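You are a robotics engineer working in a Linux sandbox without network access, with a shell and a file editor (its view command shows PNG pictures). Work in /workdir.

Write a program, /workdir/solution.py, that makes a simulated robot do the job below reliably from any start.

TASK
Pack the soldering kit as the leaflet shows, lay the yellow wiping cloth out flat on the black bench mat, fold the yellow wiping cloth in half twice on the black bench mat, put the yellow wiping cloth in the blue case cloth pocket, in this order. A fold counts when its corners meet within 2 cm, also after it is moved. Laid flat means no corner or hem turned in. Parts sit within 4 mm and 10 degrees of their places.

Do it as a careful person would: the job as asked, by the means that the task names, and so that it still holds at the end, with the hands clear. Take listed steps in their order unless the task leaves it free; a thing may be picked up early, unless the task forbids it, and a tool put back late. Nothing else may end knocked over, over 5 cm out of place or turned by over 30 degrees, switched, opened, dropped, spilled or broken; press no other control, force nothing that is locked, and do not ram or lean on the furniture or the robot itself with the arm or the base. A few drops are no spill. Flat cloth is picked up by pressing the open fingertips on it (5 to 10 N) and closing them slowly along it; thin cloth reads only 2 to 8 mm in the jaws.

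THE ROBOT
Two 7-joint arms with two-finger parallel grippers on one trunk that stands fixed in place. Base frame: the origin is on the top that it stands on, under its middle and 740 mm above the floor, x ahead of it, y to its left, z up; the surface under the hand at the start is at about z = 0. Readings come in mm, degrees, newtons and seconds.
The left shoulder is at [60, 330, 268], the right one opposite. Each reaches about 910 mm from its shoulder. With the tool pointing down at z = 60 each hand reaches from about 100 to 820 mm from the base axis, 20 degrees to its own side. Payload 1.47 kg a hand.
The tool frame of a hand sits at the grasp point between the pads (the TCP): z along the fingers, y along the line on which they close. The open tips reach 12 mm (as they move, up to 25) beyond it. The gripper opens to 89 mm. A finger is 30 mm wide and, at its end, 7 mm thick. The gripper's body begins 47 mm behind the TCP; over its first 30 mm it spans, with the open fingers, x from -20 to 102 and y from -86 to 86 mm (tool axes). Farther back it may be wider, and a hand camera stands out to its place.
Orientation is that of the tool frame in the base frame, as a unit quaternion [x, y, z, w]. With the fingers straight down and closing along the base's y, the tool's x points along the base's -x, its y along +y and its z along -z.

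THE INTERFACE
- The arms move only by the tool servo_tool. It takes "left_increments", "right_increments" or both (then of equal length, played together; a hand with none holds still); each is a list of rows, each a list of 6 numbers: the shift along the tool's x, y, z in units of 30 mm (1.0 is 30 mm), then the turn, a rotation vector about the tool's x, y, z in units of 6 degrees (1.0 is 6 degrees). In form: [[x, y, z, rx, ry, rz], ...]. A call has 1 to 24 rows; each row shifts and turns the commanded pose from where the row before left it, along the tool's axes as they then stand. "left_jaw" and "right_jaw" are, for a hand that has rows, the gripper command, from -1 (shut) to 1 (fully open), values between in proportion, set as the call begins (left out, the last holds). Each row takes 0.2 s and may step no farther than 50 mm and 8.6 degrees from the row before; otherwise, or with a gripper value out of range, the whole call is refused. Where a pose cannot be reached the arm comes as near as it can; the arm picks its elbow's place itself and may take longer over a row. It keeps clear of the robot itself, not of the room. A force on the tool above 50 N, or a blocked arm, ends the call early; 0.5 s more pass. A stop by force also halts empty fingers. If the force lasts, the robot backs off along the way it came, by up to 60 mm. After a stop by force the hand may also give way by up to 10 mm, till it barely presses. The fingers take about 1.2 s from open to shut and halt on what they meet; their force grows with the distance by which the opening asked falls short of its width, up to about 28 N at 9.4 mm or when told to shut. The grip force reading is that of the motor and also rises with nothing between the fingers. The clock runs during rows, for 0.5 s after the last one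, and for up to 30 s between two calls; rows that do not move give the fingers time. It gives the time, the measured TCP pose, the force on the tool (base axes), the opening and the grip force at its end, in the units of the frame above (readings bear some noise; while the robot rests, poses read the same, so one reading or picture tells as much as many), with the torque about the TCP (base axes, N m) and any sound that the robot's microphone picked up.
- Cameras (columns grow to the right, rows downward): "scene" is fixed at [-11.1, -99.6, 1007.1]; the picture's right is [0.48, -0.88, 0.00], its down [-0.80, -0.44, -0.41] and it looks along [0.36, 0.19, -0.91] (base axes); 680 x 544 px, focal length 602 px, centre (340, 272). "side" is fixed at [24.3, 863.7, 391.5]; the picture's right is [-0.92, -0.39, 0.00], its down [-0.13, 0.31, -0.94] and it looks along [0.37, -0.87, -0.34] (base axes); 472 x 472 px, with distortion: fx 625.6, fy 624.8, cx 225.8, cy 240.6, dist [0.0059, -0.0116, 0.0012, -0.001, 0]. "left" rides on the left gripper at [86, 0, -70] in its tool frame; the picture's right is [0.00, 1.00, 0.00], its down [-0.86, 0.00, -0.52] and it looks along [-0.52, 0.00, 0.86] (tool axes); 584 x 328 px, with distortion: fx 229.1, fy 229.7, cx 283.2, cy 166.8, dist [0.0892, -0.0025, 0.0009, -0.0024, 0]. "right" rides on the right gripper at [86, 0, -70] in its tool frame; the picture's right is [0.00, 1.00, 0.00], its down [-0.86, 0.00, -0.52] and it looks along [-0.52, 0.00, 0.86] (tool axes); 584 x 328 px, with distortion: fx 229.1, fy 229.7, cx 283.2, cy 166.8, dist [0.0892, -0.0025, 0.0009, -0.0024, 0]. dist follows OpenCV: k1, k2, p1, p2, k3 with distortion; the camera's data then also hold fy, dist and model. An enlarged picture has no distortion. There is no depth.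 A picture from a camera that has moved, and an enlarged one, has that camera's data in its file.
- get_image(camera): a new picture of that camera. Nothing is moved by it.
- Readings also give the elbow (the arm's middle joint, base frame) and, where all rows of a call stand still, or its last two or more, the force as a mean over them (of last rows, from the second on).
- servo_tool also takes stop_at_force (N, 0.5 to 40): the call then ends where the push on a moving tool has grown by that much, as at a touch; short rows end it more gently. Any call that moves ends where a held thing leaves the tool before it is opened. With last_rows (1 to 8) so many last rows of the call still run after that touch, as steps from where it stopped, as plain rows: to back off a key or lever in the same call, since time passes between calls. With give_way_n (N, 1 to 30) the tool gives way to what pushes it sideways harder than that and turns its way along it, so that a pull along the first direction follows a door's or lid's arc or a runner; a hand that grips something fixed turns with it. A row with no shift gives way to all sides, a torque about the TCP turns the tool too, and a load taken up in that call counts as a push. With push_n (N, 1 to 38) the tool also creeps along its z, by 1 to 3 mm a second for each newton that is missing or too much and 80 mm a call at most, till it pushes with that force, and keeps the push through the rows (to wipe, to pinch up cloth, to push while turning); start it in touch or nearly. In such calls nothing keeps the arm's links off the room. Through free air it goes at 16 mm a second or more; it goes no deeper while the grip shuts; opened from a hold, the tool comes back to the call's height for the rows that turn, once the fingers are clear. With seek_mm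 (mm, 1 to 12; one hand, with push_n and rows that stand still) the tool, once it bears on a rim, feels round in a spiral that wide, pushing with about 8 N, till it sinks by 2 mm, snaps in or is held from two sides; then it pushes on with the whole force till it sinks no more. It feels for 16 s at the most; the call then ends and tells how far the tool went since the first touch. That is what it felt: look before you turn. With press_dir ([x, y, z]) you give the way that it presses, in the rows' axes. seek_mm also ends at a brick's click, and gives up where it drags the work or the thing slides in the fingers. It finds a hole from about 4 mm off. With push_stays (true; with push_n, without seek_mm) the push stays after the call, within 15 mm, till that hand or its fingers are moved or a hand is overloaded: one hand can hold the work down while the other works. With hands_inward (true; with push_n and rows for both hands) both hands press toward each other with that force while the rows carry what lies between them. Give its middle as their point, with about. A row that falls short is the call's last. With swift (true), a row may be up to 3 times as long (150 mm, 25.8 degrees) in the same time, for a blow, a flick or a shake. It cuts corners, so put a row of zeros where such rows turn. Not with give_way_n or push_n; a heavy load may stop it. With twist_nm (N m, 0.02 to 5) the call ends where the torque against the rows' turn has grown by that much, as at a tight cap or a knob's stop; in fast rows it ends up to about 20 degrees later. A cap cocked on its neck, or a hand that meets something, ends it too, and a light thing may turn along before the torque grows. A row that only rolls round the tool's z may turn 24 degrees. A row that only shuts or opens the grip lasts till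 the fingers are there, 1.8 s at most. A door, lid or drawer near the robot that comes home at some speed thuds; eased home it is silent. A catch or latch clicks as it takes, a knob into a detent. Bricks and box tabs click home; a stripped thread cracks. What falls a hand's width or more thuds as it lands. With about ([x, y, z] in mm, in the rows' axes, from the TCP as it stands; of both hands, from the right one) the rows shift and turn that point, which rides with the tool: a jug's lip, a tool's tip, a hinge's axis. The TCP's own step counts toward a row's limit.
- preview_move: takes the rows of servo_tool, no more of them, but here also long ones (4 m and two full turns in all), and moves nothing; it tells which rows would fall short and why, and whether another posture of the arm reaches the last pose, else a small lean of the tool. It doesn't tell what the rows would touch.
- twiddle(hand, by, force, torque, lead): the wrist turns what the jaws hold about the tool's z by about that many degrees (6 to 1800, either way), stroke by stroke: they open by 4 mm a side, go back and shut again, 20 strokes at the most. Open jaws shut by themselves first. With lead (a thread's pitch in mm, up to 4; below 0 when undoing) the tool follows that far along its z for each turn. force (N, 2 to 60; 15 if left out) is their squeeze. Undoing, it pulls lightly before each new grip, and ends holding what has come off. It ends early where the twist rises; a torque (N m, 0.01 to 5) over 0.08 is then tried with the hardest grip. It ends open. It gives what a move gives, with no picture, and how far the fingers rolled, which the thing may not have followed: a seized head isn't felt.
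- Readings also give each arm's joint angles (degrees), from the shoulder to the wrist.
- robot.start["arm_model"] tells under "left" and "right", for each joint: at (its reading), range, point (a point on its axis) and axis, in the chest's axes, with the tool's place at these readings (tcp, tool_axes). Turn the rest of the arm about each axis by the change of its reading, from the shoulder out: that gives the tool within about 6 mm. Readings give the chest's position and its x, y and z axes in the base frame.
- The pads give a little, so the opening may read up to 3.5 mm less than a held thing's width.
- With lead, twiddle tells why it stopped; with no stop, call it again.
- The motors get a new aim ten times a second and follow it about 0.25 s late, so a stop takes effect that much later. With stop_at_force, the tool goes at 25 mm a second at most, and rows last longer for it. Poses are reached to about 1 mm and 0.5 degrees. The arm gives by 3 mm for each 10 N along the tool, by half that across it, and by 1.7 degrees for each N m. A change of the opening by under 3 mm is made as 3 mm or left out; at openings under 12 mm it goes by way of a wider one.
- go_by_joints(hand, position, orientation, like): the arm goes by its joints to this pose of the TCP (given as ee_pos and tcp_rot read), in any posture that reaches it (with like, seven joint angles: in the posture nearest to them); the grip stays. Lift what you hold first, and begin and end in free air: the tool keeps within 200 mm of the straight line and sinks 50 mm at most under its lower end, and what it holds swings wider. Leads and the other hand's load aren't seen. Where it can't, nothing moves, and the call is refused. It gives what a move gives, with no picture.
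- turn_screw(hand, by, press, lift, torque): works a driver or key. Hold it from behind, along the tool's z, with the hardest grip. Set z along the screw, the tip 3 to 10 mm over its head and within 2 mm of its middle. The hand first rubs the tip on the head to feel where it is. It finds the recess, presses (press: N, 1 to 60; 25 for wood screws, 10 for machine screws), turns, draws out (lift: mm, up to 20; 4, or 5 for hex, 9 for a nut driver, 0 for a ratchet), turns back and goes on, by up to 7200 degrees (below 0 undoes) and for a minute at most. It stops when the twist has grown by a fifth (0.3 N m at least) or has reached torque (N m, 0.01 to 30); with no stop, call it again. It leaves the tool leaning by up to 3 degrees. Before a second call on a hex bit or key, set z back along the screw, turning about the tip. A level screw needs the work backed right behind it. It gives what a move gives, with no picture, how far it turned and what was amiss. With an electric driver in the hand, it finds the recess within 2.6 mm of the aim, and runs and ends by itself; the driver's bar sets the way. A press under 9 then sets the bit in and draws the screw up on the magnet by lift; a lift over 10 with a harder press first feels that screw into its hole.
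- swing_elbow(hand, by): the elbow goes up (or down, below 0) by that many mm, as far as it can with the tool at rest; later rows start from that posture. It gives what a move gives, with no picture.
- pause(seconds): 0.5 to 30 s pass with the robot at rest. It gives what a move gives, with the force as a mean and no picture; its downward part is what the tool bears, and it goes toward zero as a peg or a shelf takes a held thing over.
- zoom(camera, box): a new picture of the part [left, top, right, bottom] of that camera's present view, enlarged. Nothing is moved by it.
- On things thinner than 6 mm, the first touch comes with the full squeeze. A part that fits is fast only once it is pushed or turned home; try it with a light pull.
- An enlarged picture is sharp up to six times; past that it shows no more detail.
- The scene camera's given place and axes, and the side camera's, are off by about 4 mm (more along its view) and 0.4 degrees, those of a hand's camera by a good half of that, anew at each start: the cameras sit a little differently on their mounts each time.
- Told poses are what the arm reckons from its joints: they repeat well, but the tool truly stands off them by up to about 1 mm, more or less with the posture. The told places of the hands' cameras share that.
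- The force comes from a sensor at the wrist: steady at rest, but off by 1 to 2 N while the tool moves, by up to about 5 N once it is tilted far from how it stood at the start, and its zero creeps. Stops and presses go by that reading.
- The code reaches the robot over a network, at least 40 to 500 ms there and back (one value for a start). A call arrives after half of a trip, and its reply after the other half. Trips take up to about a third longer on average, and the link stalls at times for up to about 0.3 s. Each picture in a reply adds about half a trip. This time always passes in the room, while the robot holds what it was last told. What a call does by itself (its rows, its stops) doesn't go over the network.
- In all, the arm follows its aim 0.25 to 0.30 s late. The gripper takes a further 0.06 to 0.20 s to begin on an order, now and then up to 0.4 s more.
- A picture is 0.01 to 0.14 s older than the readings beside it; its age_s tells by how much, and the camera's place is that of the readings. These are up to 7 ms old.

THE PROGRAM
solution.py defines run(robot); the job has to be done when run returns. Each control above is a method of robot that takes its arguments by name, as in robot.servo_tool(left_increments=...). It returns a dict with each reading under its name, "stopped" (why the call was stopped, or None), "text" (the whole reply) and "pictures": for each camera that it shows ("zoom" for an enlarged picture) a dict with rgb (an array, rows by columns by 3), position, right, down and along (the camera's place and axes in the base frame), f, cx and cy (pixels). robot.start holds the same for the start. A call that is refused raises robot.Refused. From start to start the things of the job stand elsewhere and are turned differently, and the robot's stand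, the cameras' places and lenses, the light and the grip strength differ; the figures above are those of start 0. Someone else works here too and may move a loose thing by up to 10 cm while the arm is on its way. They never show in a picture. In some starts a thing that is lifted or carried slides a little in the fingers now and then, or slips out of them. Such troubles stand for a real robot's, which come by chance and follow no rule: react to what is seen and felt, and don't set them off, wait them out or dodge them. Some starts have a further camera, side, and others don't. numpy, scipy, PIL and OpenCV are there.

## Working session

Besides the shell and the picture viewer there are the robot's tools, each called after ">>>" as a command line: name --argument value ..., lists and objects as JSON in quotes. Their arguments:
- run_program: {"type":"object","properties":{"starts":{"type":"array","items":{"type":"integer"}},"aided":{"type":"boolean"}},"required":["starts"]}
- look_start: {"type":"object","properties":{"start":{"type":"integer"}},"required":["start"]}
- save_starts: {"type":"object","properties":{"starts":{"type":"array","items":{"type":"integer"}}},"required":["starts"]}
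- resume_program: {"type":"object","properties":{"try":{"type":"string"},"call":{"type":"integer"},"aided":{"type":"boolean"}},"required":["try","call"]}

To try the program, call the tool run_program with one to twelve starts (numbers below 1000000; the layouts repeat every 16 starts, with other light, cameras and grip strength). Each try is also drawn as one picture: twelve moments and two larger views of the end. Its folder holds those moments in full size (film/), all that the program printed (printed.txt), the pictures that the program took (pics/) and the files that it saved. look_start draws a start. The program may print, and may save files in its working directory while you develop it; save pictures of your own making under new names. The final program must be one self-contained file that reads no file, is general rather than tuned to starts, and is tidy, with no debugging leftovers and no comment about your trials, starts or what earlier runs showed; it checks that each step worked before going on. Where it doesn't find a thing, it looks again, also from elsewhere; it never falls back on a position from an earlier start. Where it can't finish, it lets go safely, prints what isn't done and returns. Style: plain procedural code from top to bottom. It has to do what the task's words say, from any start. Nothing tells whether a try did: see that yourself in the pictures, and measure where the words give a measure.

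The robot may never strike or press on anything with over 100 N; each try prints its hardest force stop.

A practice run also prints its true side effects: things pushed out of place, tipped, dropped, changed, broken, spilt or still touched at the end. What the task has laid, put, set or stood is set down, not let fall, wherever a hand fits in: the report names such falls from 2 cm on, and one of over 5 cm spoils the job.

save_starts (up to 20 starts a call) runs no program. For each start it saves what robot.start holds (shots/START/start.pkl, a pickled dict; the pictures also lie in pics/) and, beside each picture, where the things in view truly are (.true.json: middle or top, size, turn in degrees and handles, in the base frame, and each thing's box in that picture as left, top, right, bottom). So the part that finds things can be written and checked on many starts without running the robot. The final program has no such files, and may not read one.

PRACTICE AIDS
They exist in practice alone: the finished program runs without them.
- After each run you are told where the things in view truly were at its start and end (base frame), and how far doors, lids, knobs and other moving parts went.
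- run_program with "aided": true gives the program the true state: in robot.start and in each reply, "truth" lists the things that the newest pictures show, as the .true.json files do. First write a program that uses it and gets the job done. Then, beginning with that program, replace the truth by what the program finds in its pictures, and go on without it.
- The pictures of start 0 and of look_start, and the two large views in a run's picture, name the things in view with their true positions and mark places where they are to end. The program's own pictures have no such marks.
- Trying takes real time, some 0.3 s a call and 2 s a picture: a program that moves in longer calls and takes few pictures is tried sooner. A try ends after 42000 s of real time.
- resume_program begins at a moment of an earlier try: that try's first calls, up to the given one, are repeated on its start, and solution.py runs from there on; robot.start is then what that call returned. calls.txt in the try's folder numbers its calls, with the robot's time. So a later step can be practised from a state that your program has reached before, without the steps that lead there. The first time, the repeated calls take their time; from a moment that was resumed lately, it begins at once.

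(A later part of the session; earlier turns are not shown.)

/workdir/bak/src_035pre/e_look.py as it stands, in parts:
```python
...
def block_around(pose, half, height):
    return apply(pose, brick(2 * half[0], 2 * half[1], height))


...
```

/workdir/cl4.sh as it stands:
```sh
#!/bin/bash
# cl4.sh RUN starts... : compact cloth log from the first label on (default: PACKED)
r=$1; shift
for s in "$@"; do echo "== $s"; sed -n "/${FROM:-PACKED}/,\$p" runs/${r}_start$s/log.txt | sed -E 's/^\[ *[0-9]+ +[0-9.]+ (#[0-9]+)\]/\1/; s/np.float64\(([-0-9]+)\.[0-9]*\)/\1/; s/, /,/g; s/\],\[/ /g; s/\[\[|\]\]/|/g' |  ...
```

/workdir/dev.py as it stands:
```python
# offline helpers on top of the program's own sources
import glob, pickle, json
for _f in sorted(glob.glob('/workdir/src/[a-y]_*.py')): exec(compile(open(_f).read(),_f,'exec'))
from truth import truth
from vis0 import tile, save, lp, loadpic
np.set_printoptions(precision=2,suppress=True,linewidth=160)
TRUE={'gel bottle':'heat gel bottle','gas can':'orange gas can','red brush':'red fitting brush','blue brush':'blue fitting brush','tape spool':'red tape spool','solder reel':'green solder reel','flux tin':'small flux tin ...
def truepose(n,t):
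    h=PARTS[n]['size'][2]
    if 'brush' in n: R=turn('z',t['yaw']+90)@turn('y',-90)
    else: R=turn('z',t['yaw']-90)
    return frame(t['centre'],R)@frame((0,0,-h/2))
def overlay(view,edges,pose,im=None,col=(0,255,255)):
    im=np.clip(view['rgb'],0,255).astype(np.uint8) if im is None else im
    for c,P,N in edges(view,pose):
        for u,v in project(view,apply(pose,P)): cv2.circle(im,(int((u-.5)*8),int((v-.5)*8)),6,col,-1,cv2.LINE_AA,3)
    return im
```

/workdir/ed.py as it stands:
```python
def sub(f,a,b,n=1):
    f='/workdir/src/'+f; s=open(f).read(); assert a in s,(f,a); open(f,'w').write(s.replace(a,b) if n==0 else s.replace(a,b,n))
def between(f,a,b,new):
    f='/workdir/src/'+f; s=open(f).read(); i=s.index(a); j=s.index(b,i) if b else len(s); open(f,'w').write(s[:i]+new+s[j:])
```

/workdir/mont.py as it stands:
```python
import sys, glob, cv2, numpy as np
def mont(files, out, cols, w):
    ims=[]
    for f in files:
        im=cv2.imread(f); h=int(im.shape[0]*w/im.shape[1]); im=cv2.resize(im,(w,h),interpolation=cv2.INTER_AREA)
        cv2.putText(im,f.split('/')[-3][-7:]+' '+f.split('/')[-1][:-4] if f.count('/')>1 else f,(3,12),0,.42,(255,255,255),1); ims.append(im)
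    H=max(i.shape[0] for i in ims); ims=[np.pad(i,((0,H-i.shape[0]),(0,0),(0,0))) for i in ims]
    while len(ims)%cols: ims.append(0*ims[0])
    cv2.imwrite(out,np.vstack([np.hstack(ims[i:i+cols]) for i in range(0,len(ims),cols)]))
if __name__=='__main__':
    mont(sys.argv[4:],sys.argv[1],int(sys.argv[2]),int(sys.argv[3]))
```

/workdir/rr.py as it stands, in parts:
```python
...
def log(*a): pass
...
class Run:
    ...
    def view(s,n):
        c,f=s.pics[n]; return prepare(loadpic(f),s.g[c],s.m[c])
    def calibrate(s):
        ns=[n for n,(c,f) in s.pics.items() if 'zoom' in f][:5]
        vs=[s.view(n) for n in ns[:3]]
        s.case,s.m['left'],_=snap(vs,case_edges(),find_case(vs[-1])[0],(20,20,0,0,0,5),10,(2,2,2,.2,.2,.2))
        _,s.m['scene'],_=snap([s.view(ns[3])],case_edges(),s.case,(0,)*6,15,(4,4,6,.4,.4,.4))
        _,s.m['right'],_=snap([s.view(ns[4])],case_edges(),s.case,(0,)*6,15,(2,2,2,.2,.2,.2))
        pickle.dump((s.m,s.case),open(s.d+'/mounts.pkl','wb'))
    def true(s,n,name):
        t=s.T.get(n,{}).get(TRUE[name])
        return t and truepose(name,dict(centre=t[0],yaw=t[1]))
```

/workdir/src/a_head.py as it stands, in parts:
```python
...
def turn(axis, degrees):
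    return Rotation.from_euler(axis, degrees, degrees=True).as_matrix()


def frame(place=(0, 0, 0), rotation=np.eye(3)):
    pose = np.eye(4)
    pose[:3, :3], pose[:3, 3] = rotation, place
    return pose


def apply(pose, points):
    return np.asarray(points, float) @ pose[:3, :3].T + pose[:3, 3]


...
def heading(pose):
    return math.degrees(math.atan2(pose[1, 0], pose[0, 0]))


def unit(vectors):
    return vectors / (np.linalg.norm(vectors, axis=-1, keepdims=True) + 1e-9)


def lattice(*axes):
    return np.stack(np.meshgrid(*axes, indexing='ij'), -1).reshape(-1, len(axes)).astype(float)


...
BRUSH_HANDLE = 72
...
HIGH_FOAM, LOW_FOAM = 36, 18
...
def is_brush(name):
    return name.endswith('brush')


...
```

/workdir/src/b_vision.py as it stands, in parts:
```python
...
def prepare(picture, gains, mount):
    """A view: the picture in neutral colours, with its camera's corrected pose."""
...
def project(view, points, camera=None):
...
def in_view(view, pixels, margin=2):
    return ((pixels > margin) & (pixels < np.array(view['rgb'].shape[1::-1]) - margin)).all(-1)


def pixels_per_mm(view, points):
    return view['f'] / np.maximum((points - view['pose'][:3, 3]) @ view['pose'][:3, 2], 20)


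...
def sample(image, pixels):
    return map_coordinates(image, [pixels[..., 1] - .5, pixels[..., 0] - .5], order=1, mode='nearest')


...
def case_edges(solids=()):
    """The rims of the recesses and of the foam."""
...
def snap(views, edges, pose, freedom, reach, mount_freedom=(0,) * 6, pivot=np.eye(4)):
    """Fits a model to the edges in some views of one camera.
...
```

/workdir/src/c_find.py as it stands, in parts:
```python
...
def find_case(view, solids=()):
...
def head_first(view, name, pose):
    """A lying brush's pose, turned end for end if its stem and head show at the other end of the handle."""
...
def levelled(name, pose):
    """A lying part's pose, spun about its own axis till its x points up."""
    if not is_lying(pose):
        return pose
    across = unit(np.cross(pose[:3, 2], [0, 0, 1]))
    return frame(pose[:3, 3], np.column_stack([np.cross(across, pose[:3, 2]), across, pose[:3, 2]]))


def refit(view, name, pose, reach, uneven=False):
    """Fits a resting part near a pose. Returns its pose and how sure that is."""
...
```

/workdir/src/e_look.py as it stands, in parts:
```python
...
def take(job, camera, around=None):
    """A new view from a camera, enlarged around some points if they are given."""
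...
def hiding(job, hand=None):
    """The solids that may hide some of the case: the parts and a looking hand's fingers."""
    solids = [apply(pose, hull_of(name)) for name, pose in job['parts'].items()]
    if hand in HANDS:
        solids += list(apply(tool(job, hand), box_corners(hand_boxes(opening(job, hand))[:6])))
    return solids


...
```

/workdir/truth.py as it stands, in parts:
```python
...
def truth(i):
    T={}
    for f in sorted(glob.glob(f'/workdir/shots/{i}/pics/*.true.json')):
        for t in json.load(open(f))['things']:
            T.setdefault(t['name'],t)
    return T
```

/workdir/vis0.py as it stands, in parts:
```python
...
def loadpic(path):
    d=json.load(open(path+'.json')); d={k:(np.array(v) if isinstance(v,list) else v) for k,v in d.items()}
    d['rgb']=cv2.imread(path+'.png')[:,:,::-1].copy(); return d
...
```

View /workdir/v/a.png

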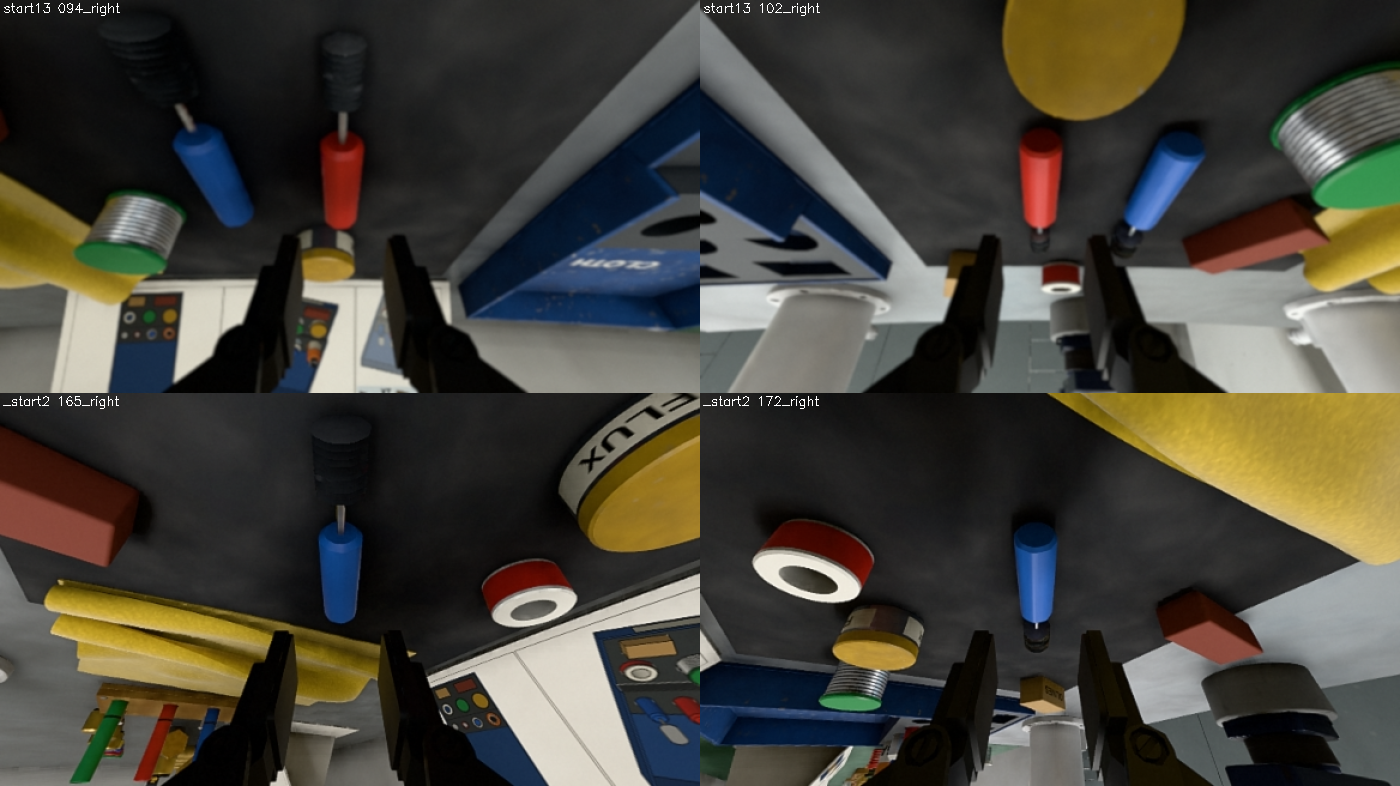

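```bash
cd /workdir; cat > t41.py <<'E'
from rr import *
import sys
data=[]
runs=[d for d in sorted(glob.glob('runs/03[57]_start*')+glob.glob('runs/011_start*')) if os.path.exists(d+'/truth.txt')]
for d in runs:
    try:
        r=Run(d)
        if os.path.exists(d+'/job.pkl'):
            j=lp(d+'/job.pkl'); r.m=j['mounts']
        elif not os.path.exists(d+'/mounts.pkl'): r.calibrate()
    except Exception as e:
        print(d,e); continue
    k=0
    for n,(c,f) in r.pics.items():
        if n<18: continue
        for name in ('red brush','blue brush'):
            t=r.T.get(n,{}).get(TRUE[name])
            if not t or t[2] is None or abs(t[2]-90)>5 or t[0][2]>16: continue
            v=r.view(n); p=r.true(n,name)
            if not in_view(v,project(v,apply(p,(0,0,36)))): continue
            q,s=refit(v,name,p,5)
            if s<.45: continue
            data.append((d,n,c,f,name,q,s,r.g[c],r.m[c])); k+=1
    print(d,k,flush=True)
pickle.dump(data,open('v/brushes.pkl','wb'))
E
timeout 560 python3 t41.py 2>&1 | tail -40
```

```text
runs/011_start0 28
runs/011_start10 27
runs/011_start11 16
runs/011_start12 15
runs/011_start13 15
runs/011_start14 40
runs/011_start2 20
runs/011_start3 19
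runs/011_start5 83
runs/011_start8 16
runs/035_start0 16
runs/035_start14 15
runs/035_start15 16
runs/035_start17 25
runs/035_start19 18
runs/035_start20 17
runs/035_start27 19
runs/035_start38 26
runs/035_start39 24
runs/035_start40 18
runs/035_start41 19
runs/035_start5 21
runs/037_start10 34
runs/037_start12 17
runs/037_start13 26
runs/037_start16 16
runs/037_start2 28
runs/037_start21 31
runs/037_start24 22
runs/037_start31 20
runs/037_start33 14
runs/037_start35 18
runs/037_start43 16
runs/037_start46 17
```

```bash
cd /workdir; cat > t42.py <<'E'
from rr import *
data=lp('v/brushes.pkl'); out=[]
for d,n,c,f,name,q,s,g,m in data:
    v=prepare(loadpic(f),g,m)
    shades=np.log(v['rgb'].mean(2)+10)
    poses=[levelled(name,q),levelled(name,q)@frame((0,0,BRUSH_HANDLE),turn('x',180))]
    row=[]
    for each in poses:
        grid=lattice([0],np.arange(-22,22.1),np.arange(72,126,1.0))
        px=project(v,apply(each,grid))
        row.append((sample(shades,px).reshape(45,-1), in_view(v,px).reshape(45,-1), unit((v['pose'][:3,3]-apply(each,(0,0,72)))@each[:3,:3]), float(pixels_per_mm(v,apply(each,(0,0,80))))))
    out.append((d,n,c,f,name,row))
pickle.dump(out,open('v/brushes2.pkl','wb'))
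E
python3 t42.py; cat > t43.py <<'E'
from rr import *
out=lp('v/brushes2.pkl')
def feats(S):
    def ridge(w,lat,z0,z1,both):
        m,l,r=[S[22-lat+o:23+lat+o,z0-72:z1-72] for o in (0,w,-w)]
        b=np.minimum(m-l,m-r); dk=np.minimum(l-m,r-m)
        return np.maximum(b,dk) if both else b
    rd=ridge(12,6,79,116,True)[:,::3]
    old=np.median(rd.max(0))+np.median(rd[:,:5],axis=1).max()
    stem=np.median(ridge(5,3,75,85,False),axis=1).max()
    return old,stem
R=[]
for d,n,c,f,name,row in out:
    a,b=feats(row[0][0]),feats(row[1][0])
    R.append((a[0],b[0],a[1],b[1],row[0][2][2],c=='scene'))
    if a[0]<b[0] or a[1]<b[1]+.05: print(d[5:],n,c,name,np.array([a[0],b[0],a[1],b[1]]),row[0][2],round(row[0][3],2))
R=np.array(R); print(len(R),(R[:,0]<R[:,1]).sum(),(R[:,2]<R[:,3]).sum())
print('scene',np.percentile(R[R[:,5]>0][:,2],[0,5,25,50]),np.percentile(R[R[:,5]>0][:,3],[50,75,95,100]))
print('hand',np.percentile(R[R[:,5]==0][:,2],[0,5,25,50]),np.percentile(R[R[:,5]==0][:,3],[50,75,95,100]))
E
python3 t43.py | tail -60
```

```text
035_start27 57 right blue brush [ 0.4   0.07 -0.16  0.06] [ 0.61  0.03 -0.79] 1.98
035_start27 59 right blue brush [ 0.6   0.04 -0.14  0.04] [ 0.61  0.03 -0.79] 1.99
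035_start27 79 right blue brush [ 0.76  0.9   1.13 -0.05] [0.39 0.56 0.73] 3.52
035_start27 81 right blue brush [0.76 1.26 1.23 0.05] [0.39 0.56 0.73] 3.53
035_start38 71 left blue brush [ 0.    0.08  0.   -0.07] [ 0.66 -0.63 -0.41] 2.42
035_start38 73 left blue brush [ 0.    0.05  0.   -0.05] [ 0.66 -0.63 -0.42] 2.42
035_start38 95 right blue brush [-0.39  1.23  0.72  0.06] [0.42 0.43 0.8 ] 3.72
035_start38 97 right blue brush [-0.35  0.82  0.72  0.01] [0.42 0.43 0.8 ] 3.67
035_start39 54 left red brush [ 0.37  0.2  -0.24 -0.19] [ 0.61 -0.55 -0.57] 1.93
035_start39 56 left red brush [ 0.52  0.15 -0.22 -0.21] [ 0.61 -0.55 -0.57] 1.95
035_start39 76 right blue brush [ 2.15  2.97  1.23 -0.78] [0.64 0.32 0.7 ] 1.46
035_start39 79 right blue brush [-0.34 -0.4  -0.13 -0.09] [0.34 0.39 0.85] 3.06
035_start39 81 right blue brush [-0.28  1.13 -0.08 -0.04] [0.35 0.39 0.85] 3.02
035_start40 54 left red brush [ 0.    0.09  0.   -0.14] [ 0.75 -0.28 -0.6 ] 2.42
035_start40 56 left red brush [ 0.    0.13  0.   -0.09] [ 0.75 -0.28 -0.6 ] 2.42
035_start41 79 right blue brush [ 2.12  1.29 -0.02 -0.02] [0.38 0.19 0.9 ] 3.26
035_start41 81 right blue brush [ 2.09  1.1  -0.02 -0.01] [0.38 0.18 0.9 ] 3.24
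035_start5 77 right blue brush [0.44 1.13 1.11 0.04] [0.46 0.47 0.75] 4.05
037_start10 79 right blue brush [ 0.01  0.07 -0.    0.  ] [0.29 0.59 0.75] 3.03
037_start10 81 right blue brush [ 0.02  0.06  0.   -0.01] [0.29 0.59 0.76] 3.06
037_start10 144 right blue brush [ 0.    0.11 -0.   -0.02] [0.29 0.6  0.75] 3.06
037_start10 146 right blue brush [ 0.    0.07 -0.   -0.01] [0.29 0.6  0.74] 3.07
037_start12 28 left blue brush [ 0.01  0.22 -0.   -0.12] [ 0.82 -0.24 -0.52] 1.54
037_start13 51 left blue brush [ 0.39  0.18 -0.21  0.08] [0.9  0.31 0.31] 1.47
037_start13 76 right red brush [1.53 1.86 1.77 0.02] [ 0.74 -0.01  0.67] 1.71
037_start13 82 right blue brush [ 1.31  0.31 -0.04 -0.01] [ 0.5   0.35 -0.79] 1.1
037_start13 88 right red brush [ 1.5   1.66  1.73 -0.  ] [ 0.74 -0.01  0.67] 1.7
037_start13 94 right blue brush [ 1.36  0.32 -0.05 -0.03] [ 0.5   0.35 -0.79] 1.11
037_start13 100 right red brush [ 1.54  1.7   1.82 -0.  ] [ 0.74 -0.02  0.67] 1.7
037_start13 110 left blue brush [ 2.28  0.29 -0.06 -0.1 ] [ 0.51  0.32 -0.8 ] 1.09
037_start13 121 right red brush [ 1.54  1.66  1.73 -0.01] [ 0.74 -0.02  0.67] 1.69
037_start13 127 right blue brush [ 1.23  0.28 -0.03 -0.03] [ 0.5   0.35 -0.79] 1.1
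037_start13 133 right red brush [ 1.5   1.76  1.71 -0.  ] [ 0.74 -0.01  0.67] 1.7
037_start2 54 left blue brush [ 0.    0.08 -0.12 -0.01] [ 0.78 -0.51 -0.36] 2.36
037_start2 56 left blue brush [ 0.    0.04 -0.04  0.01] [ 0.78 -0.51 -0.36] 2.38
037_start2 79 right blue brush [-0.11 -0.06 -0.06 -0.05] [0.36 0.79 0.49] 4.26
037_start2 81 right blue brush [-0.08  0.05 -0.06 -0.05] [0.36 0.8  0.49] 4.26
037_start2 103 right blue brush [ 2.84  0.84  0.04 -0.01] [0.43 0.01 0.9 ] 3.81
037_start2 105 right blue brush [ 3.26  0.89  0.04 -0.  ] [0.42 0.01 0.91] 3.82
037_start2 135 right blue brush [1.4  1.44 1.46 0.01] [ 0.75 -0.    0.66] 1.76
037_start2 147 right blue brush [1.39 1.41 1.48 0.  ] [0.75 0.   0.66] 1.75
037_start2 159 right blue brush [1.4  1.41 1.49 0.01] [0.75 0.   0.66] 1.75
037_start2 171 right blue brush [1.37 1.45 1.54 0.  ] [ 0.75 -0.    0.66] 1.75
037_start21 32 right blue brush [ 0.    0.24  0.   -0.14] [ 0.7   0.53 -0.49] 3.43
037_start21 34 right blue brush [ 0.    0.18  0.   -0.1 ] [ 0.7   0.52 -0.49] 3.45
037_start21 77 right blue brush [0.56 0.86 1.08 0.06] [0.45 0.48 0.75] 4.23
037_start24 52 left red brush [ 0.06  0.09 -0.03 -0.07] [ 0.94 -0.14 -0.32] 1.52
037_start31 130 left blue brush [ 0.34  0.32 -0.03  0.07] [ 0.57  0.08 -0.82] 1.12
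037_start31 158 right blue brush [ 1.19  0.15 -0.05 -0.  ] [ 0.52  0.54 -0.66] 0.81
037_start33 79 right blue brush [ 1.66  1.37 -0.04 -0.04] [0.41 0.33 0.85] 3.17
037_start33 81 right blue brush [ 1.59  0.92 -0.02  0.04] [0.41 0.33 0.85] 3.17
037_start35 53 left blue brush [ 0.12  0.15 -0.01 -0.05] [ 0.92 -0.15 -0.35] 1.51
037_start35 56 left red brush [ 0.    0.09  0.   -0.18] [ 0.75 -0.42 -0.5 ] 2.46
037_start35 58 left red brush [ 0.    0.13  0.   -0.18] [ 0.75 -0.42 -0.51] 2.47
037_start35 82 right blue brush [ 1.05  1.23  1.18 -0.45] [0.37 0.62 0.7 ] 3.39
037_start46 56 left red brush [ 2.    0.06 -0.29 -0.17] [ 0.62 -0.35 -0.71] 2.17
037_start46 75 right blue brush [ 0.85  1.04  0.67 -0.  ] [0.56 0.2  0.81] 1.24
772 71 41
scene [0.18 1.09 1.32 1.4 ] [-0.01  0.    0.02  0.05]
hand [-0.5  -0.06  0.1   1.05] [-0.03  0.01  0.06  0.21]
```

```bash
cd /workdir; cat > t43.py <<'E'
from rr import *
out=lp('v/brushes2.pkl')
def feats(S,I,way,ppm):
    m,l,r=[S[22-3+o:23+3+o,3:13] for o in (0,5,-5)]
    stem=np.median(np.minimum(m-l,m-r),axis=1).max()
    vis=I[22,3:13].all() and way[2]>-.45
    return stem, (stem-.3) if vis else max(stem-.3,0)
k=0
for d,n,c,f,name,row in out:
    if 'zoom' in f and c!='scene': continue
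    k+=1
    a,b=feats(*row[0]),feats(*row[1])
    if a[1]<b[1]+.2: print(d[5:],n,c,name,np.array([*a,*b]),row[0][2],row[1][2],round(row[0][3],2))
print(k)
E
python3 t43.py | tail -60
```

```text
011_start0 198 right blue brush [-0.03  0.   -0.01  0.  ] [0.82 0.53 0.23] [ 0.66 -0.43 -0.62] 2.57
011_start14 74 right red brush [ 0.1   0.   -0.05  0.  ] [ 0.86 -0.41  0.3 ] [ 0.68  0.32 -0.66] 2.75
035_start17 28 left red brush [ 0.03 -0.27 -0.07  0.  ] [ 0.67 -0.7   0.24] [ 0.61  0.64 -0.46] 0.87
037_start13 51 left blue brush [-0.21  0.    0.08  0.  ] [0.9  0.31 0.31] [ 0.78 -0.27 -0.56] 1.47
037_start31 119 scene blue brush [ 0.18 -0.12  0.   -0.3 ] [0.98 0.1  0.15] [ 0.97 -0.1  -0.22] 1.23
037_start31 152 scene blue brush [ 0.18 -0.12  0.01 -0.29] [0.98 0.11 0.15] [ 0.97 -0.1  -0.22] 1.23
482
```

```bash
cd /workdir; python3 - <<'E'
from ed import *
between('c_find.py','def head_first','def levelled','''def head_first(view, name, pose):
    """A lying brush's pose, turned end for end if its bright stem is rather at the other end of the handle."""
    if not is_brush(name):
        return pose
    shades = np.log(view['rgb'].mean(2) + 10)
    poses = [levelled(name, pose), levelled(name, pose) @ frame((0, 0, BRUSH_HANDLE), turn('x', 180))]
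    marks = []
    for each in poses:
        strip = lattice([0], np.arange(-3, 3.1), BRUSH_HANDLE + np.arange(3, 13))
        pixels = [project(view, apply(each, strip + [0, side, 0])) for side in (0, 5, -5)]
        middle, left, right = (sample(shades, line).reshape(7, -1) for line in pixels)
        mark = np.median(middle - np.maximum(left, right), axis=1).max() - .3
        facing = unit(view['pose'][:3, 3] - apply(each, (0, 0, BRUSH_HANDLE))) @ each[:3, 2]
        marks.append(mark if facing > -.45 and in_view(view, pixels[0]).all() else max(mark, 0))
    return poses[int(marks[1] > marks[0] + .08)]


''')
E
sed -n '/def head_first/,/def levelled/p' src/c_find.py | tail -8; cut -c1-200 runs/037_start31/log.txt | sed -n '1,40p'; grep -m1 -o "'blue[^)]*)" runs/037_start31/truth.txt
```

```text
        middle, left, right = (sample(shades, line).reshape(7, -1) for line in pixels)
        mark = np.median(middle - np.maximum(left, right), axis=1).max() - .3
        facing = unit(view['pose'][:3, 3] - apply(each, (0, 0, BRUSH_HANDLE))) @ each[:3, 2]
        marks.append(mark if facing > -.45 and in_view(view, pixels[0]).all() else max(mark, 0))
    return poses[int(marks[1] > marks[0] + .08)]


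def levelled(name, pose):
[   0   0.0 #0] V {'roll': 3, 'short': 25, 'arc': 110, 'wipe': 30, 'wipez': 16, 'W2': 50}
[  10   3.9 #1]   rewinding right [-74.4, -21.6, 23.8, 112.9, 8.8, 87.2, 157.6]
[ 107  37.9 #15] calibrate scene 0.23 [-2.5 -2.1  0.3]
[ 127  45.9 #18] calibrate right 0.97 [-1.  -0.3  6.4]
[ 127  45.9 #18] case [347.4 230.6   0. ] -0.78 [array([0., 0., 0.]), array([ 3.1, -0.8,  2. ]), array([-1. , -0.3,  6.4])]
[ 153  55.7 #22]   case 0.95 [-16.2  -5.    0. ]
[ 175  55.7 #23] missing []
[ 193  55.7 #25] gel bottle right 1.0 [443.4  11.2  66.5 -75.    0.    0. ] [300.9 238.3  68.5 -74.6   0.    0. ] [126, 126, 114]
[ 232  73.8 #29]   not picked None 47.2
[ 269  73.8 #31] gel bottle right 0.0 [458.5  15.7  66.5 -30.    0.    0. ] [300.9 238.3  68.5 -29.6   0.    0. ] [126, 126, 114]
[ 337 109.2 #37]   before grip False 0.84 [-0.3 -0.6  0. ]
[ 345 111.5 #39]   gripped 0.68 [1.2 1.1 0. ] 32.4
[ 371 118.3 #43]   in hand 0.762205 [0. 0. 0.] 0.762205 [0. 0. 0.]
[ 374 118.3 #44]   case 0.16 [ 0.6  0.8 -3.7]
[ 374 118.3 #44] LOST gel bottle 32.4 [301.4 237.4 114.4 -29.7  -0.1   0. ]
[ 394 124.3 #47]   OFF stopped in row 12 (right hand): the held thing left the tool; the commanded pose is now the measured one [457.   15.3 128.2 -30.3   0.    0.1] [456.6  16.4 126.4 -30.    0.3  -0
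[ 416 132.0 #51]   case 0.93 [-0.1 -0.1 -4.5]
[ 440 132.0 #53]   case 0.94 [ 0.  -0.1 -5. ]
[ 456 132.0 #56] gel bottle right 1.0 [425.2  37.3  66.5 -75.    0.    0. ] [300.9 238.3  68.5 -74.6   0.    0. ] [126, 126, 114]
[ 489 152.4 #60]   not picked None 47.2
[ 509 152.4 #62] gel bottle right 0.0 [440.2  41.8  66.5 -30.    0.    0. ] [300.9 238.3  68.5 -29.6   0.    0. ] [126, 126, 114]
[ 552 174.5 #68]   before grip False 0.92 [-0.2 -0.4  0. ]
[ 560 176.6 #70]   gripped 0.65 [0.6 1.  0. ] 32.4
[ 584 183.3 #74]   in hand 0.64647084 [ 0. -3.  0.] 0.75402856 [ 0. -5.  1.]
[ 587 183.3 #75]   case 0.14 [ 0.6 -0.2  3.8]
[ 587 183.3 #75] LOST gel bottle 31.9 [300.5 238.3 115.2 -29.8   0.    0. ]
[ 640 203.6 #85]   case 0.94 [-0.1 -0.1 -4.7]
[ 659 203.6 #88] gel bottle left 1.0 [425.8  39.7  66.5  15.    0.    0. ] [300.9 238.3  68.5  15.4   0.    0. ] [126, 126, 114]
[ 693 217.4 #92]   not picked None 46.4
[ 721 217.4 #94] gel bottle left 0.0 [441.3  43.   66.5  45.    0.    0. ] [300.9 238.3  68.5  45.4   0.    0. ] [126, 126, 114]
[ 769 247.2 #100]   before grip False 0.85 [-0.3 -0.5  0. ]
[ 774 249.3 #102]   gripped 0.73 [-0.3 -0.9  0. ] 32.9
[ 793 256.1 #106]   in hand 0.7695258 [-0.5  1.   0. ] 0.7695258 [-0.5  1.   0. ]
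[ 795 256.1 #107]   case 0.23 [1.9 4.4 1.1]
[ 795 256.1 #107] LOST gel bottle 32.9 [300.6 238.8 114.2  45.6   0.2  -0.4]
[ 853 278.3 #118]   case 0.95 [-0.  -0.1 -4.8]
[ 868 278.3 #121] gel bottle left 1.0 [425.4  40.1  66.5  90.    0.    0. ] [300.9 238.3  68.5  90.4   0.    0. ] [126, 126, 114]
[ 895 291.2 #125]   not picked None 46.4
[ 913 291.2 #127] gel bottle left 0.3 [441.4  42.6  66.5 120.    0.    0. ] [300.9 238.3  68.5 105.4   0.    0. ] [126, 126, 114]
[ 948 312.1 #133]   before grip False 0.24 [-0.2 -0.   0. ]
'blue fitting brush', [237.0, -79.0, 13.0], -85.0, 90, None)
'blue case cloth pocket', [431.0, 230.0, 4.0], 90.0, None, None)
'blue pipe tail', [311.0, -486.0, 49.0], 90.0, 0, None)
```

```bash
cd /workdir; python3 - <<'E'
from rr import *
r=Run('037_start31')
print({n:p for n,p in r.pics.items() if n<24})
ns=[n for n,(c,f) in r.pics.items() if 'zoom' in f][:5]
vs=[r.view(n) for n in ns[:3]]
case,m,s=snap(vs,case_edges(),find_case(vs[-1])[0],(20,20,0,0,0,5),10,(2,2,2,.2,.2,.2)); print(case[:3,3],heading(case),s)
v=r.view(ns[3])
print('find',find_case(v)[0][:3,3],find_case(v)[1])
for reach in (10,15,20,25):
    _,m,s=snap([v],case_edges(),case,(0,)*6,reach,(4,4,6,.4,.4,.4)); print(reach,s,m[:3,3],Rotation.from_matrix(m[:3,:3]).as_rotvec(degrees=True))
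E
```

```text
{3: ('scene', 'runs/037_start31/pics/004_scene'), 7: ('left', 'runs/037_start31/pics/009_zoom'), 9: ('left', 'runs/037_start31/pics/012_zoom'), 11: ('left', 'runs/037_start31/pics/014_zoom'), 15: ('scene', 'runs/037_start31/pics/019_zoom'), 18: ('right', 'runs/037_start31/pics/023_zoom'), 22: ('scene', 'runs/037_start31/pics/029_zoom'), 23: ('scene', 'runs/037_start31/pics/030_zoom')}
[347.41 230.44   0.  ] -0.9506571678050748 0.92
find [335.16 231.38   0.  ] 0.9973890339425587
10 0.24484536082474226 [-0.52 -0.58 -0.08] [-0.08  0.04  0.17]
15 0.9973890339425587 [-1.94 -3.21 -0.36] [0.46 0.07 0.24]
20 0.9973890339425587 [-1.9  -3.25 -0.33] [0.45 0.07 0.24]
25 0.9973890339425587 [-1.89 -3.19 -0.33] [0.46 0.07 0.24]
```

```bash
cd /workdir; cat > t44.py <<'E'
from rr import *
for d in sorted(glob.glob('runs/03[57]_start*')):
    r=Run(d)
    ns=[n for n,(c,f) in r.pics.items() if 'zoom' in f][:5]
    r.m={c:np.eye(4) for c in r.g}
    vs=[r.view(n) for n in ns[:3]]
    case,m,s=snap(vs,case_edges(),find_case(vs[-1])[0],(20,20,0,0,0,5),10,(2,2,2,.2,.2,.2))
    v=r.view(ns[3]); w=r.view(ns[4])
    print(d[5:],round(s,2),find_case(v)[0][:2,3]-case[:2,3],np.array([snap([v],case_edges(),case,(0,)*6,reach,(4,4,6,.4,.4,.4))[2] for reach in (12,18,26,36)]),np.array([snap([w],case_edges(),case,(0,)*6,reach,(2,2,2,.2,.2,.2))[2] for reach in (12,18,26,36)]),flush=True)
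E
timeout 570 python3 t44.py
```

```text
035_start0 0.95 [-3.82  4.37] [0.96 0.96 0.96 0.96] [0.98 0.98 0.98 0.98]
035_start14 0.95 [1.83 0.27] [0.98 0.98 0.98 0.98] [0.99 0.99 0.99 0.99]
035_start15 0.94 [-2.69 -0.79] [0.99 0.99 0.99 0.99] [0.98 0.98 0.98 0.98]
035_start17 0.92 [-1.48  8.08] [0.97 0.97 0.97 0.97] [0.95 0.95 0.95 0.95]
035_start19 0.94 [-116.03  -37.13] [1. 1. 1. 1.] [0.95 0.95 0.95 0.95]
035_start20 0.93 [-0.61 -0.38] [0.99 0.99 0.99 0.99] [0.98 0.98 0.98 0.98]
035_start27 0.92 [-3.37 -3.63] [0.99 0.99 0.99 0.99] [0.98 0.98 0.98 0.98]
035_start38 0.92 [-5.89 -2.14] [0.99 0.99 0.99 0.99] [0.94 0.94 0.94 0.94]
035_start39 0.95 [-6.32  7.4 ] [0.99 0.99 0.99 0.99] [1. 1. 1. 1.]
035_start40 0.92 [-2.62  2.78] [0.95 0.95 0.95 0.95] [0.97 0.97 0.97 0.97]
035_start41 0.94 [  3.45 -13.69] [0.99 0.99 0.99 0.99] [0.98 0.97 0.98 0.98]
035_start5 0.95 [6.91 3.06] [0.99 0.99 0.99 0.99] [0.96 0.96 0.96 0.96]
037_start10 0.95 [ 2.87 -4.6 ] [0.99 0.99 0.99 0.99] [0.97 0.97 0.97 0.97]
037_start12 0.93 [-6.36 -2.25] [0.99 0.99 0.99 0.99] [0.97 0.97 0.97 0.97]
037_start13 0.94 [-0.85  5.94] [0.97 0.97 0.97 0.97] [0.97 0.97 0.97 0.97]
037_start16 0.94 [ 1.08 -1.96] [0.99 0.99 0.99 0.99] [0.94 0.94 0.94 0.94]
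037_start2 0.93 [  2.22 -10.99] [0.94 0.94 0.94 0.94] [0.97 0.97 0.97 0.97]
037_start21 0.93 [-1.58  3.75] [0.99 0.99 0.99 0.99] [0.97 0.97 0.97 0.97]
037_start24 0.95 [ 5.1  -0.79] [0.99 0.99 0.99 0.99] [0.97 0.97 0.97 0.97]
037_start31 0.92 [-16.3   -4.96] [0.25 1.   1.   1.  ] [0.97 0.97 0.97 0.97]
037_start33 0.93 [7.6  1.47] [1. 1. 1. 1.] [0.99 0.99 0.99 0.99]
037_start35 0.93 [ 4.18 -2.05] [1. 1. 1. 1.] [0.97 0.97 0.97 0.97]
037_start43 0.93 [-0.1   0.08] [0.99 0.99 0.99 0.99] [0.94 0.94 0.94 0.94]
037_start46 0.93 [10.99 10.83] [0.98 0.98 0.98 0.98] [0.97 0.97 0.97 0.97]
```

```bash
cd /workdir; ./cl4.sh 037 24 35; grep -l "force" runs/03[57]_start*/log.txt; grep -h -B1 -A1 "stopped in\|OFF" runs/037_start46/log.txt | cut -c1-260
```

```text
== 24
#456 cloth |-191,-157 -197,-327 72,-356 74,-124| 0.620 T |-192,-156,1 -197,-339,1 76,-358,1 75,-123,3| 0.63
#462   drag right (-8,117) None
#467 cloth |-187,-151 -197,-327 72,-356 71,-76| 0.693 T |-186,-162,1 -197,-338,1 77,-359,1 73,-75,4| 0.71
#473   drag left (-8,70) None
#478 cloth |-187,-151 -197,-327 72,-356 71,-74| 0.693 T |-186,-162,1 -197,-338,1 77,-359,1 73,-75,4| 0.71
#484   drag left (-8,67) None
#489 cloth |-185,-151 -197,-327 72,-356 71,-74| 0.694 T |-186,-162,1 -197,-338,1 77,-359,1 73,-74,4| 0.71
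#495   drag left (-8,67) None
#500 cloth |-185,-151 -197,-327 72,-356 71,-76| 0.694 T |-186,-162,1 -197,-338,1 77,-359,1 73,-74,4| 0.71
#500 NOT DONE the cloth could not be spread
== 35
#400 cloth |-197,-144 -202,-324 65,-347 70,-115| 0.622 T |-196,-145,1 -203,-327,1 70,-350,1 72,-116,3| 0.64
#406   drag right (-8,117) None
#411 cloth |-175,-114 -187,-318 87,-337 63,-3| 0.798 T |-170,-143,3 -186,-321,1 91,-340,1 65,-2,4| 0.82
#420   pinched 1 [(2.4,28.1),(2.8,10.8)]
#431 cloth |-137,173 -143,-148 124,-169 124,168| 0.964 T |-137,173,3 -142,-150,3 128,-169,3 129,166,3| 0.97
#438   drag left (-3,-22) None
#445 cloth |-137,173 -143,-158 124,-169 124,168| 0.971 T |-137,173,3 -142,-159,3 128,-169,3 129,166,3| 0.98
#454   pinched 2 [(3.5,27.7),(2.4,7.5)]
#465 cloth |-113,185 -131,-146 136,-163 132,166| 0.943 T |-111,186,3 -129,-149,3 138,-162,3 137,165,3| 0.95
#472   pinched 0 [(3.5,28.0),(2.8,28.1)]
#483 cloth |-111,185 -129,-146 134,-163 134,166| 0.938 T |-109,187,4 -128,-147,3 136,-163,3 136,165,3| 0.95
#490   pinched 0 [(3.5,27.8),(2.4,27.0)]
#501 cloth |-107,189 -129,-144 136,-165 132,164| 0.936 T |-105,190,4 -129,-145,3 138,-165,3 136,162,3| 0.95
#501 NOT DONE the cloth does not lie flat
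runs/035_start40/log.txt
[1005 308.0 #155]   gripped 0.83 [-0.2 -1.   0. ] 40.3
[1012 310.9 #157]   OFF stopped in row 4 (left hand): the held thing left the tool; the commanded pose is now the measured one [246.6 -10.3  90.7  15.1   0.3   0. ] [205.3 173.7  91.8  15.    0.    0. ]
[1012 310.9 #157] LOST tape spool 29.9 [246.6 -10.3  90.7  15.1   0.3   0. ]
```

```bash
cd /workdir; python3 - <<'E'
from ed import *
between('e_look.py','def calibrate','def loose','''def calibrate(job, camera, freedom):
    view = take(job, camera, block_around(job['case'] @ frame((-70, 0, 0)), (115, 115), HIGH_FOAM))
    for reach in (20, 30, 12, 45):
        _, mount, support = snap([view], case_edges(hiding(job, camera)), job['case'], (0,) * 6, reach, freedom)
        log('calibrate', camera, support, mount[:3, 3])
        if support > .6:
            job['mounts'][camera] = job['mounts'][camera] @ mount
            return


''')
from rr import *
r=Run('037_start24')
print(*[r.pics[n][1]+'.png' for n in (456,467,478)], file=open('/tmp/f','w'))
E
python3 mont.py v/a.png 3 520 $(cat /tmp/f); sed -n '457,474p' runs/037_start24/spy.txt | cut -c1-100,140-620 | grep -v -e get_image -e zoom | sed -E 's/(joint angles|elbow|tcp_rot)[^|]*\|//g' | cut -c1-420
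```

```text
#457 servo_tool real 5.1 sim 584.7 {'right_increments': 1, 'right_jaw': -1.0} time: 584.7 | left_ee_ot: [-0.261, 0.965, 0.0, 0.0] | left_force: [0.1, -0.1, -0.2] | left_mean force: [0.14, -0.27, -0.18] | left_ft_torque: [0.01, 0.0, 0.0] | left_opening: 38.9 | left_grasp_force: 0.0 | left_ left_ right_ee_pos: [330.3, -590.3, 369.9] | right_ right_force: [-0.1, 0.2, 0.0] | right_mean force: [-0.07, 0.23, -0.13] | right
#458 servo_tool real 12.4 sim 588.5 {'right_increments': 16} time: 588.5 | left_ee_pos: [329.2, 590.5, 0.0, 0.0] | left_force: [0.1, -0.3, -0.3] | left_ft_torque: [0.04, 0.01, -0.01] | left_opening: 38.9 | left_grasp_force: 0.2 | left_ left_ right_ee_pos: [373.2, -31.1, 181.2] | right_ right_force: [0.1, 0.0, -0.1] | right_ft_torque: [0.02, 0.0, 0.01] | right_opening: 0.0 | right_grasp_force: 20.5 | right_joint angle
#459 servo_tool real 4.5 sim 590.1 {'right_increments': 5} time: 590.1 | left_ee_pos: [329.3, 589.9, 0.0, 0.0] | left_force: [0.2, -0.3, -0.1] | left_ft_torque: [0.04, 0.04, 0.0] | left_opening: 38.9 | left_grasp_force: 0.1 | left_ left_ right_ee_pos: [374.8, -32.9, 57.4] | right_ right_force: [-0.1, 0.1, 0.0] | right_ft_torque: [-0.01, -0.02, 0.01] | right_opening: 0.0 | right_grasp_force: 21.1 | right_joint angles:
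#460 servo_tool real 3.8 sim 591.1 {'right_increments': 2} time: 591.1 | left_ee_pos: [329.3, 589.8, 0.0, 0.0] | left_force: [0.2, -0.2, -0.1] | left_ft_torque: [0.03, 0.02, 0.01] | left_opening: 38.9 | left_grasp_force: 0.1 | left_ left_ right_ee_pos: [373.6, -31.5, 33.1] | right_ right_force: [0.2, 0.3, -0.2] | right_ft_torque: [-0.04, 0.02, 0.01] | right_opening: 0.0 | right_grasp_force: 20.8 | right_joint angles:
#461 servo_tool real 12.1 sim 592.5 {'right_increments': 4, 'push_n': 5} time: 592.5 | left_ee_pos: -0.261, 0.965, 0.0, 0.0] | left_force: [0.1, -0.3, -0.2] | left_mean force: [0.18, -0.3, -0.21] | left_ft_torque: [0.05, 0.01, 0.0] | left_opening: 38.9 | left_grasp_force: 0.1 | left_ left_ right_ee_pos: [373.6, -31.0, 27.9] | right_ right_force: [-1.9, -0.9, 6.9] | right_mean force: [-0.83, -0.32, 2.98] | right_ft_to
#462 servo_tool real 24.6 sim 595.2 {'right_increments': 10, 'push_n': 5} time: 595.2 | left_ee_pos:[-0.261, 0.965, 0.0, 0.0] | left_force: [0.3, -0.3, -0.1] | left_ft_torque: [0.04, 0.04, 0.0] | left_opening: 38.9 | left_grasp_force: 0.0 | left_ left_ right_ee_pos: [366.8, 84.7, 26.5] | right_ right_force: [0.8, -5.1, 6.4] | right_ft_torque: [-0.15, 0.1, 0.07] | right_opening: 0.0 | right_grasp_force: 21.0 | right_j
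#463 servo_tool real 5.6 sim 597.0 {'right_increments': 6} time: 597.0 | left_ee_pos: [329.3, 589.8, 0.0, 0.0] | left_force: [0.1, -0.2, -0.2] | left_ft_torque: [0.04, 0.0, 0.0] | left_opening: 38.9 | left_grasp_force: 0.0 | left_ left_ right_ee_pos: [366.6, 86.0, 165.0] | right_ right_force: [0.1, 0.3, 0.0] | right_ft_torque: [-0.03, 0.01, 0.01] | right_opening: 0.0 | right_grasp_force: 21.6 | right_joint angles: [6
#464 servo_tool real 5.0 sim 598.6 {'right_increments': 5} time: 598.6 | left_ee_pos: [329.3, 589.8, 0.0, 0.0] | left_force: [0.3, -0.1, -0.4] | left_ft_torque: [0.02, 0.05, 0.0] | left_opening: 38.9 | left_grasp_force: 0.1 | left_ left_ right_ee_pos: [366.3, 85.1, 259.8] | right_ right_force: [0.1, 0.4, -0.4] | right_ft_torque: [-0.05, 0.01, 0.01] | right_opening: 0.0 | right_grasp_force: 21.2 | right_joint angles: 
#465 servo_tool real 10.7 sim 603.0 {'right_increments': 18} time: 603.0 | left_ee_pos: [329.3, 589.5, 0.0, 0.0] | left_force: [0.1, -0.2, -0.2] | left_ft_torque: [0.04, 0.01, 0.0] | left_opening: 38.9 | left_grasp_force: 0.1 | left_ left_ right_ee_pos: [329.5, -590.4, 367.5] | right_ right_force: [0.1, 0.5, -0.1] | right_ft_torque: [-0.08, 0.02, 0.0] | right_opening: 0.0 | right_grasp_force: 21.0 | right_joint angle
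#468 servo_tool real 3.5 sim 604.7 {'left_increments': 1, 'left_jaw': -1.0} time: 604.7 | left_ee_po: [-0.261, 0.965, 0.0, 0.0] | left_force: [0.2, -0.3, -0.2] | left_mean force: [0.17, -0.27, -0.19] | left_ft_torque: [0.05, 0.03, 0.0] | left_opening: 0.0 | left_grasp_force: 22.5 | left_ left_ right_ee_pos: [329.5, -590.1, 367.5] | right_ right_force: [0.0, 0.4, -0.1] | right_mean force: [-0.02, 0.42, -0.16] | right_
#469 servo_tool real 9.9 sim 608.5 {'left_increments': 16} time: 608.5 | left_ee_pos: [370.0, 17.3, 03, -0.002] | left_force: [0.2, -0.2, 0.2] | left_ft_torque: [0.03, 0.02, 0.0] | left_opening: 0.0 | left_grasp_force: 22.3 | left_ left_ right_ee_pos: [329.4, -590.2, 367.5] | right_ right_force: [0.0, 0.3, 0.0] | right_ft_torque: [-0.04, -0.01, 0.0] | right_opening: 0.0 | right_grasp_force: 21.2 | right_joint angles:
#470 servo_tool real 4.7 sim 610.1 {'left_increments': 5} time: 610.1 | left_ee_pos: [371.9, 16.7, 53, 0.002] | left_force: [0.0, -0.1, 0.2] | left_ft_torque: [0.01, 0.0, 0.0] | left_opening: 0.0 | left_grasp_force: 22.8 | left_ left_ right_ee_pos: [329.5, -590.2, 367.5] | right_ right_force: [0.2, 0.5, -0.2] | right_ft_torque: [-0.06, 0.03, 0.01] | right_opening: 0.0 | right_grasp_force: 20.9 | right_joint angles: [
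#471 servo_tool real 4.7 sim 611.1 {'left_increments': 2} time: 611.1 | left_ee_pos: [371.4, 17.7, 33, 0.002] | left_force: [-0.2, 0.1, 0.0] | left_ft_torque: [-0.01, -0.04, 0.01] | left_opening: 0.0 | left_grasp_force: 22.4 | left_ left_ right_ee_pos: [329.5, -590.1, 367.5] | right_ right_force: [-0.1, 0.4, -0.2] | right_ft_torque: [-0.05, -0.02, 0.0] | right_opening: 0.0 | right_grasp_force: 20.8 | right_joint angl
#472 servo_tool real 12.6 sim 612.5 {'left_increments': 4, 'push_n': 5} time: 612.5 | left_ee_pos: [02, 1.0, -0.002, 0.001] | left_force: [-3.4, 5.4, 16.9] | left_mean force: [-1.0, 1.45, 4.89] | left_ft_torque: [0.09, 0.11, -0.02] | left_opening: 0.0 | left_grasp_force: 22.3 | left_ left_ right_ee_pos: [329.5, -590.1, 367.6] | right_ right_force: [-0.2, 0.6, -0.1] | right_mean force: [0.0, 0.43, -0.17] | right_ft_to
#473 servo_tool real 17.6 sim 615.1 {'left_increments': 10, 'push_n': 5} time: 615.1 | left_ee_pos: 002, 1.0, -0.003, 0.0] | left_force: [0.3, -4.8, 5.1] | left_ft_torque: [-0.02, 0.04, 0.02] | left_opening: 0.0 | left_grasp_force: 22.4 | left_ left_ right_ee_pos: [329.5, -590.1, 367.5] | right_ right_force: [0.2, 0.5, -0.3] | right_ft_torque: [-0.08, 0.02, 0.01] | right_opening: 0.0 | right_grasp_force: 20.6 | right
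#474 servo_tool real 5.8 sim 617.0 {'left_increments': 6} time: 617.0 | left_ee_pos: [364.0, 87.0, 1 0.003] | left_force: [0.3, -0.2, 0.0] | left_ft_torque: [0.02, 0.03, 0.0] | left_opening: 0.0 | left_grasp_force: 22.7 | left_ left_ right_ee_pos: [329.5, -590.1, 367.5] | right_ right_force: [0.0, 0.5, -0.4] | right_ft_torque: [-0.06, 0.0, 0.0] | right_opening: 0.0 | right_grasp_force: 20.8 | right_joint angles: [38.
```

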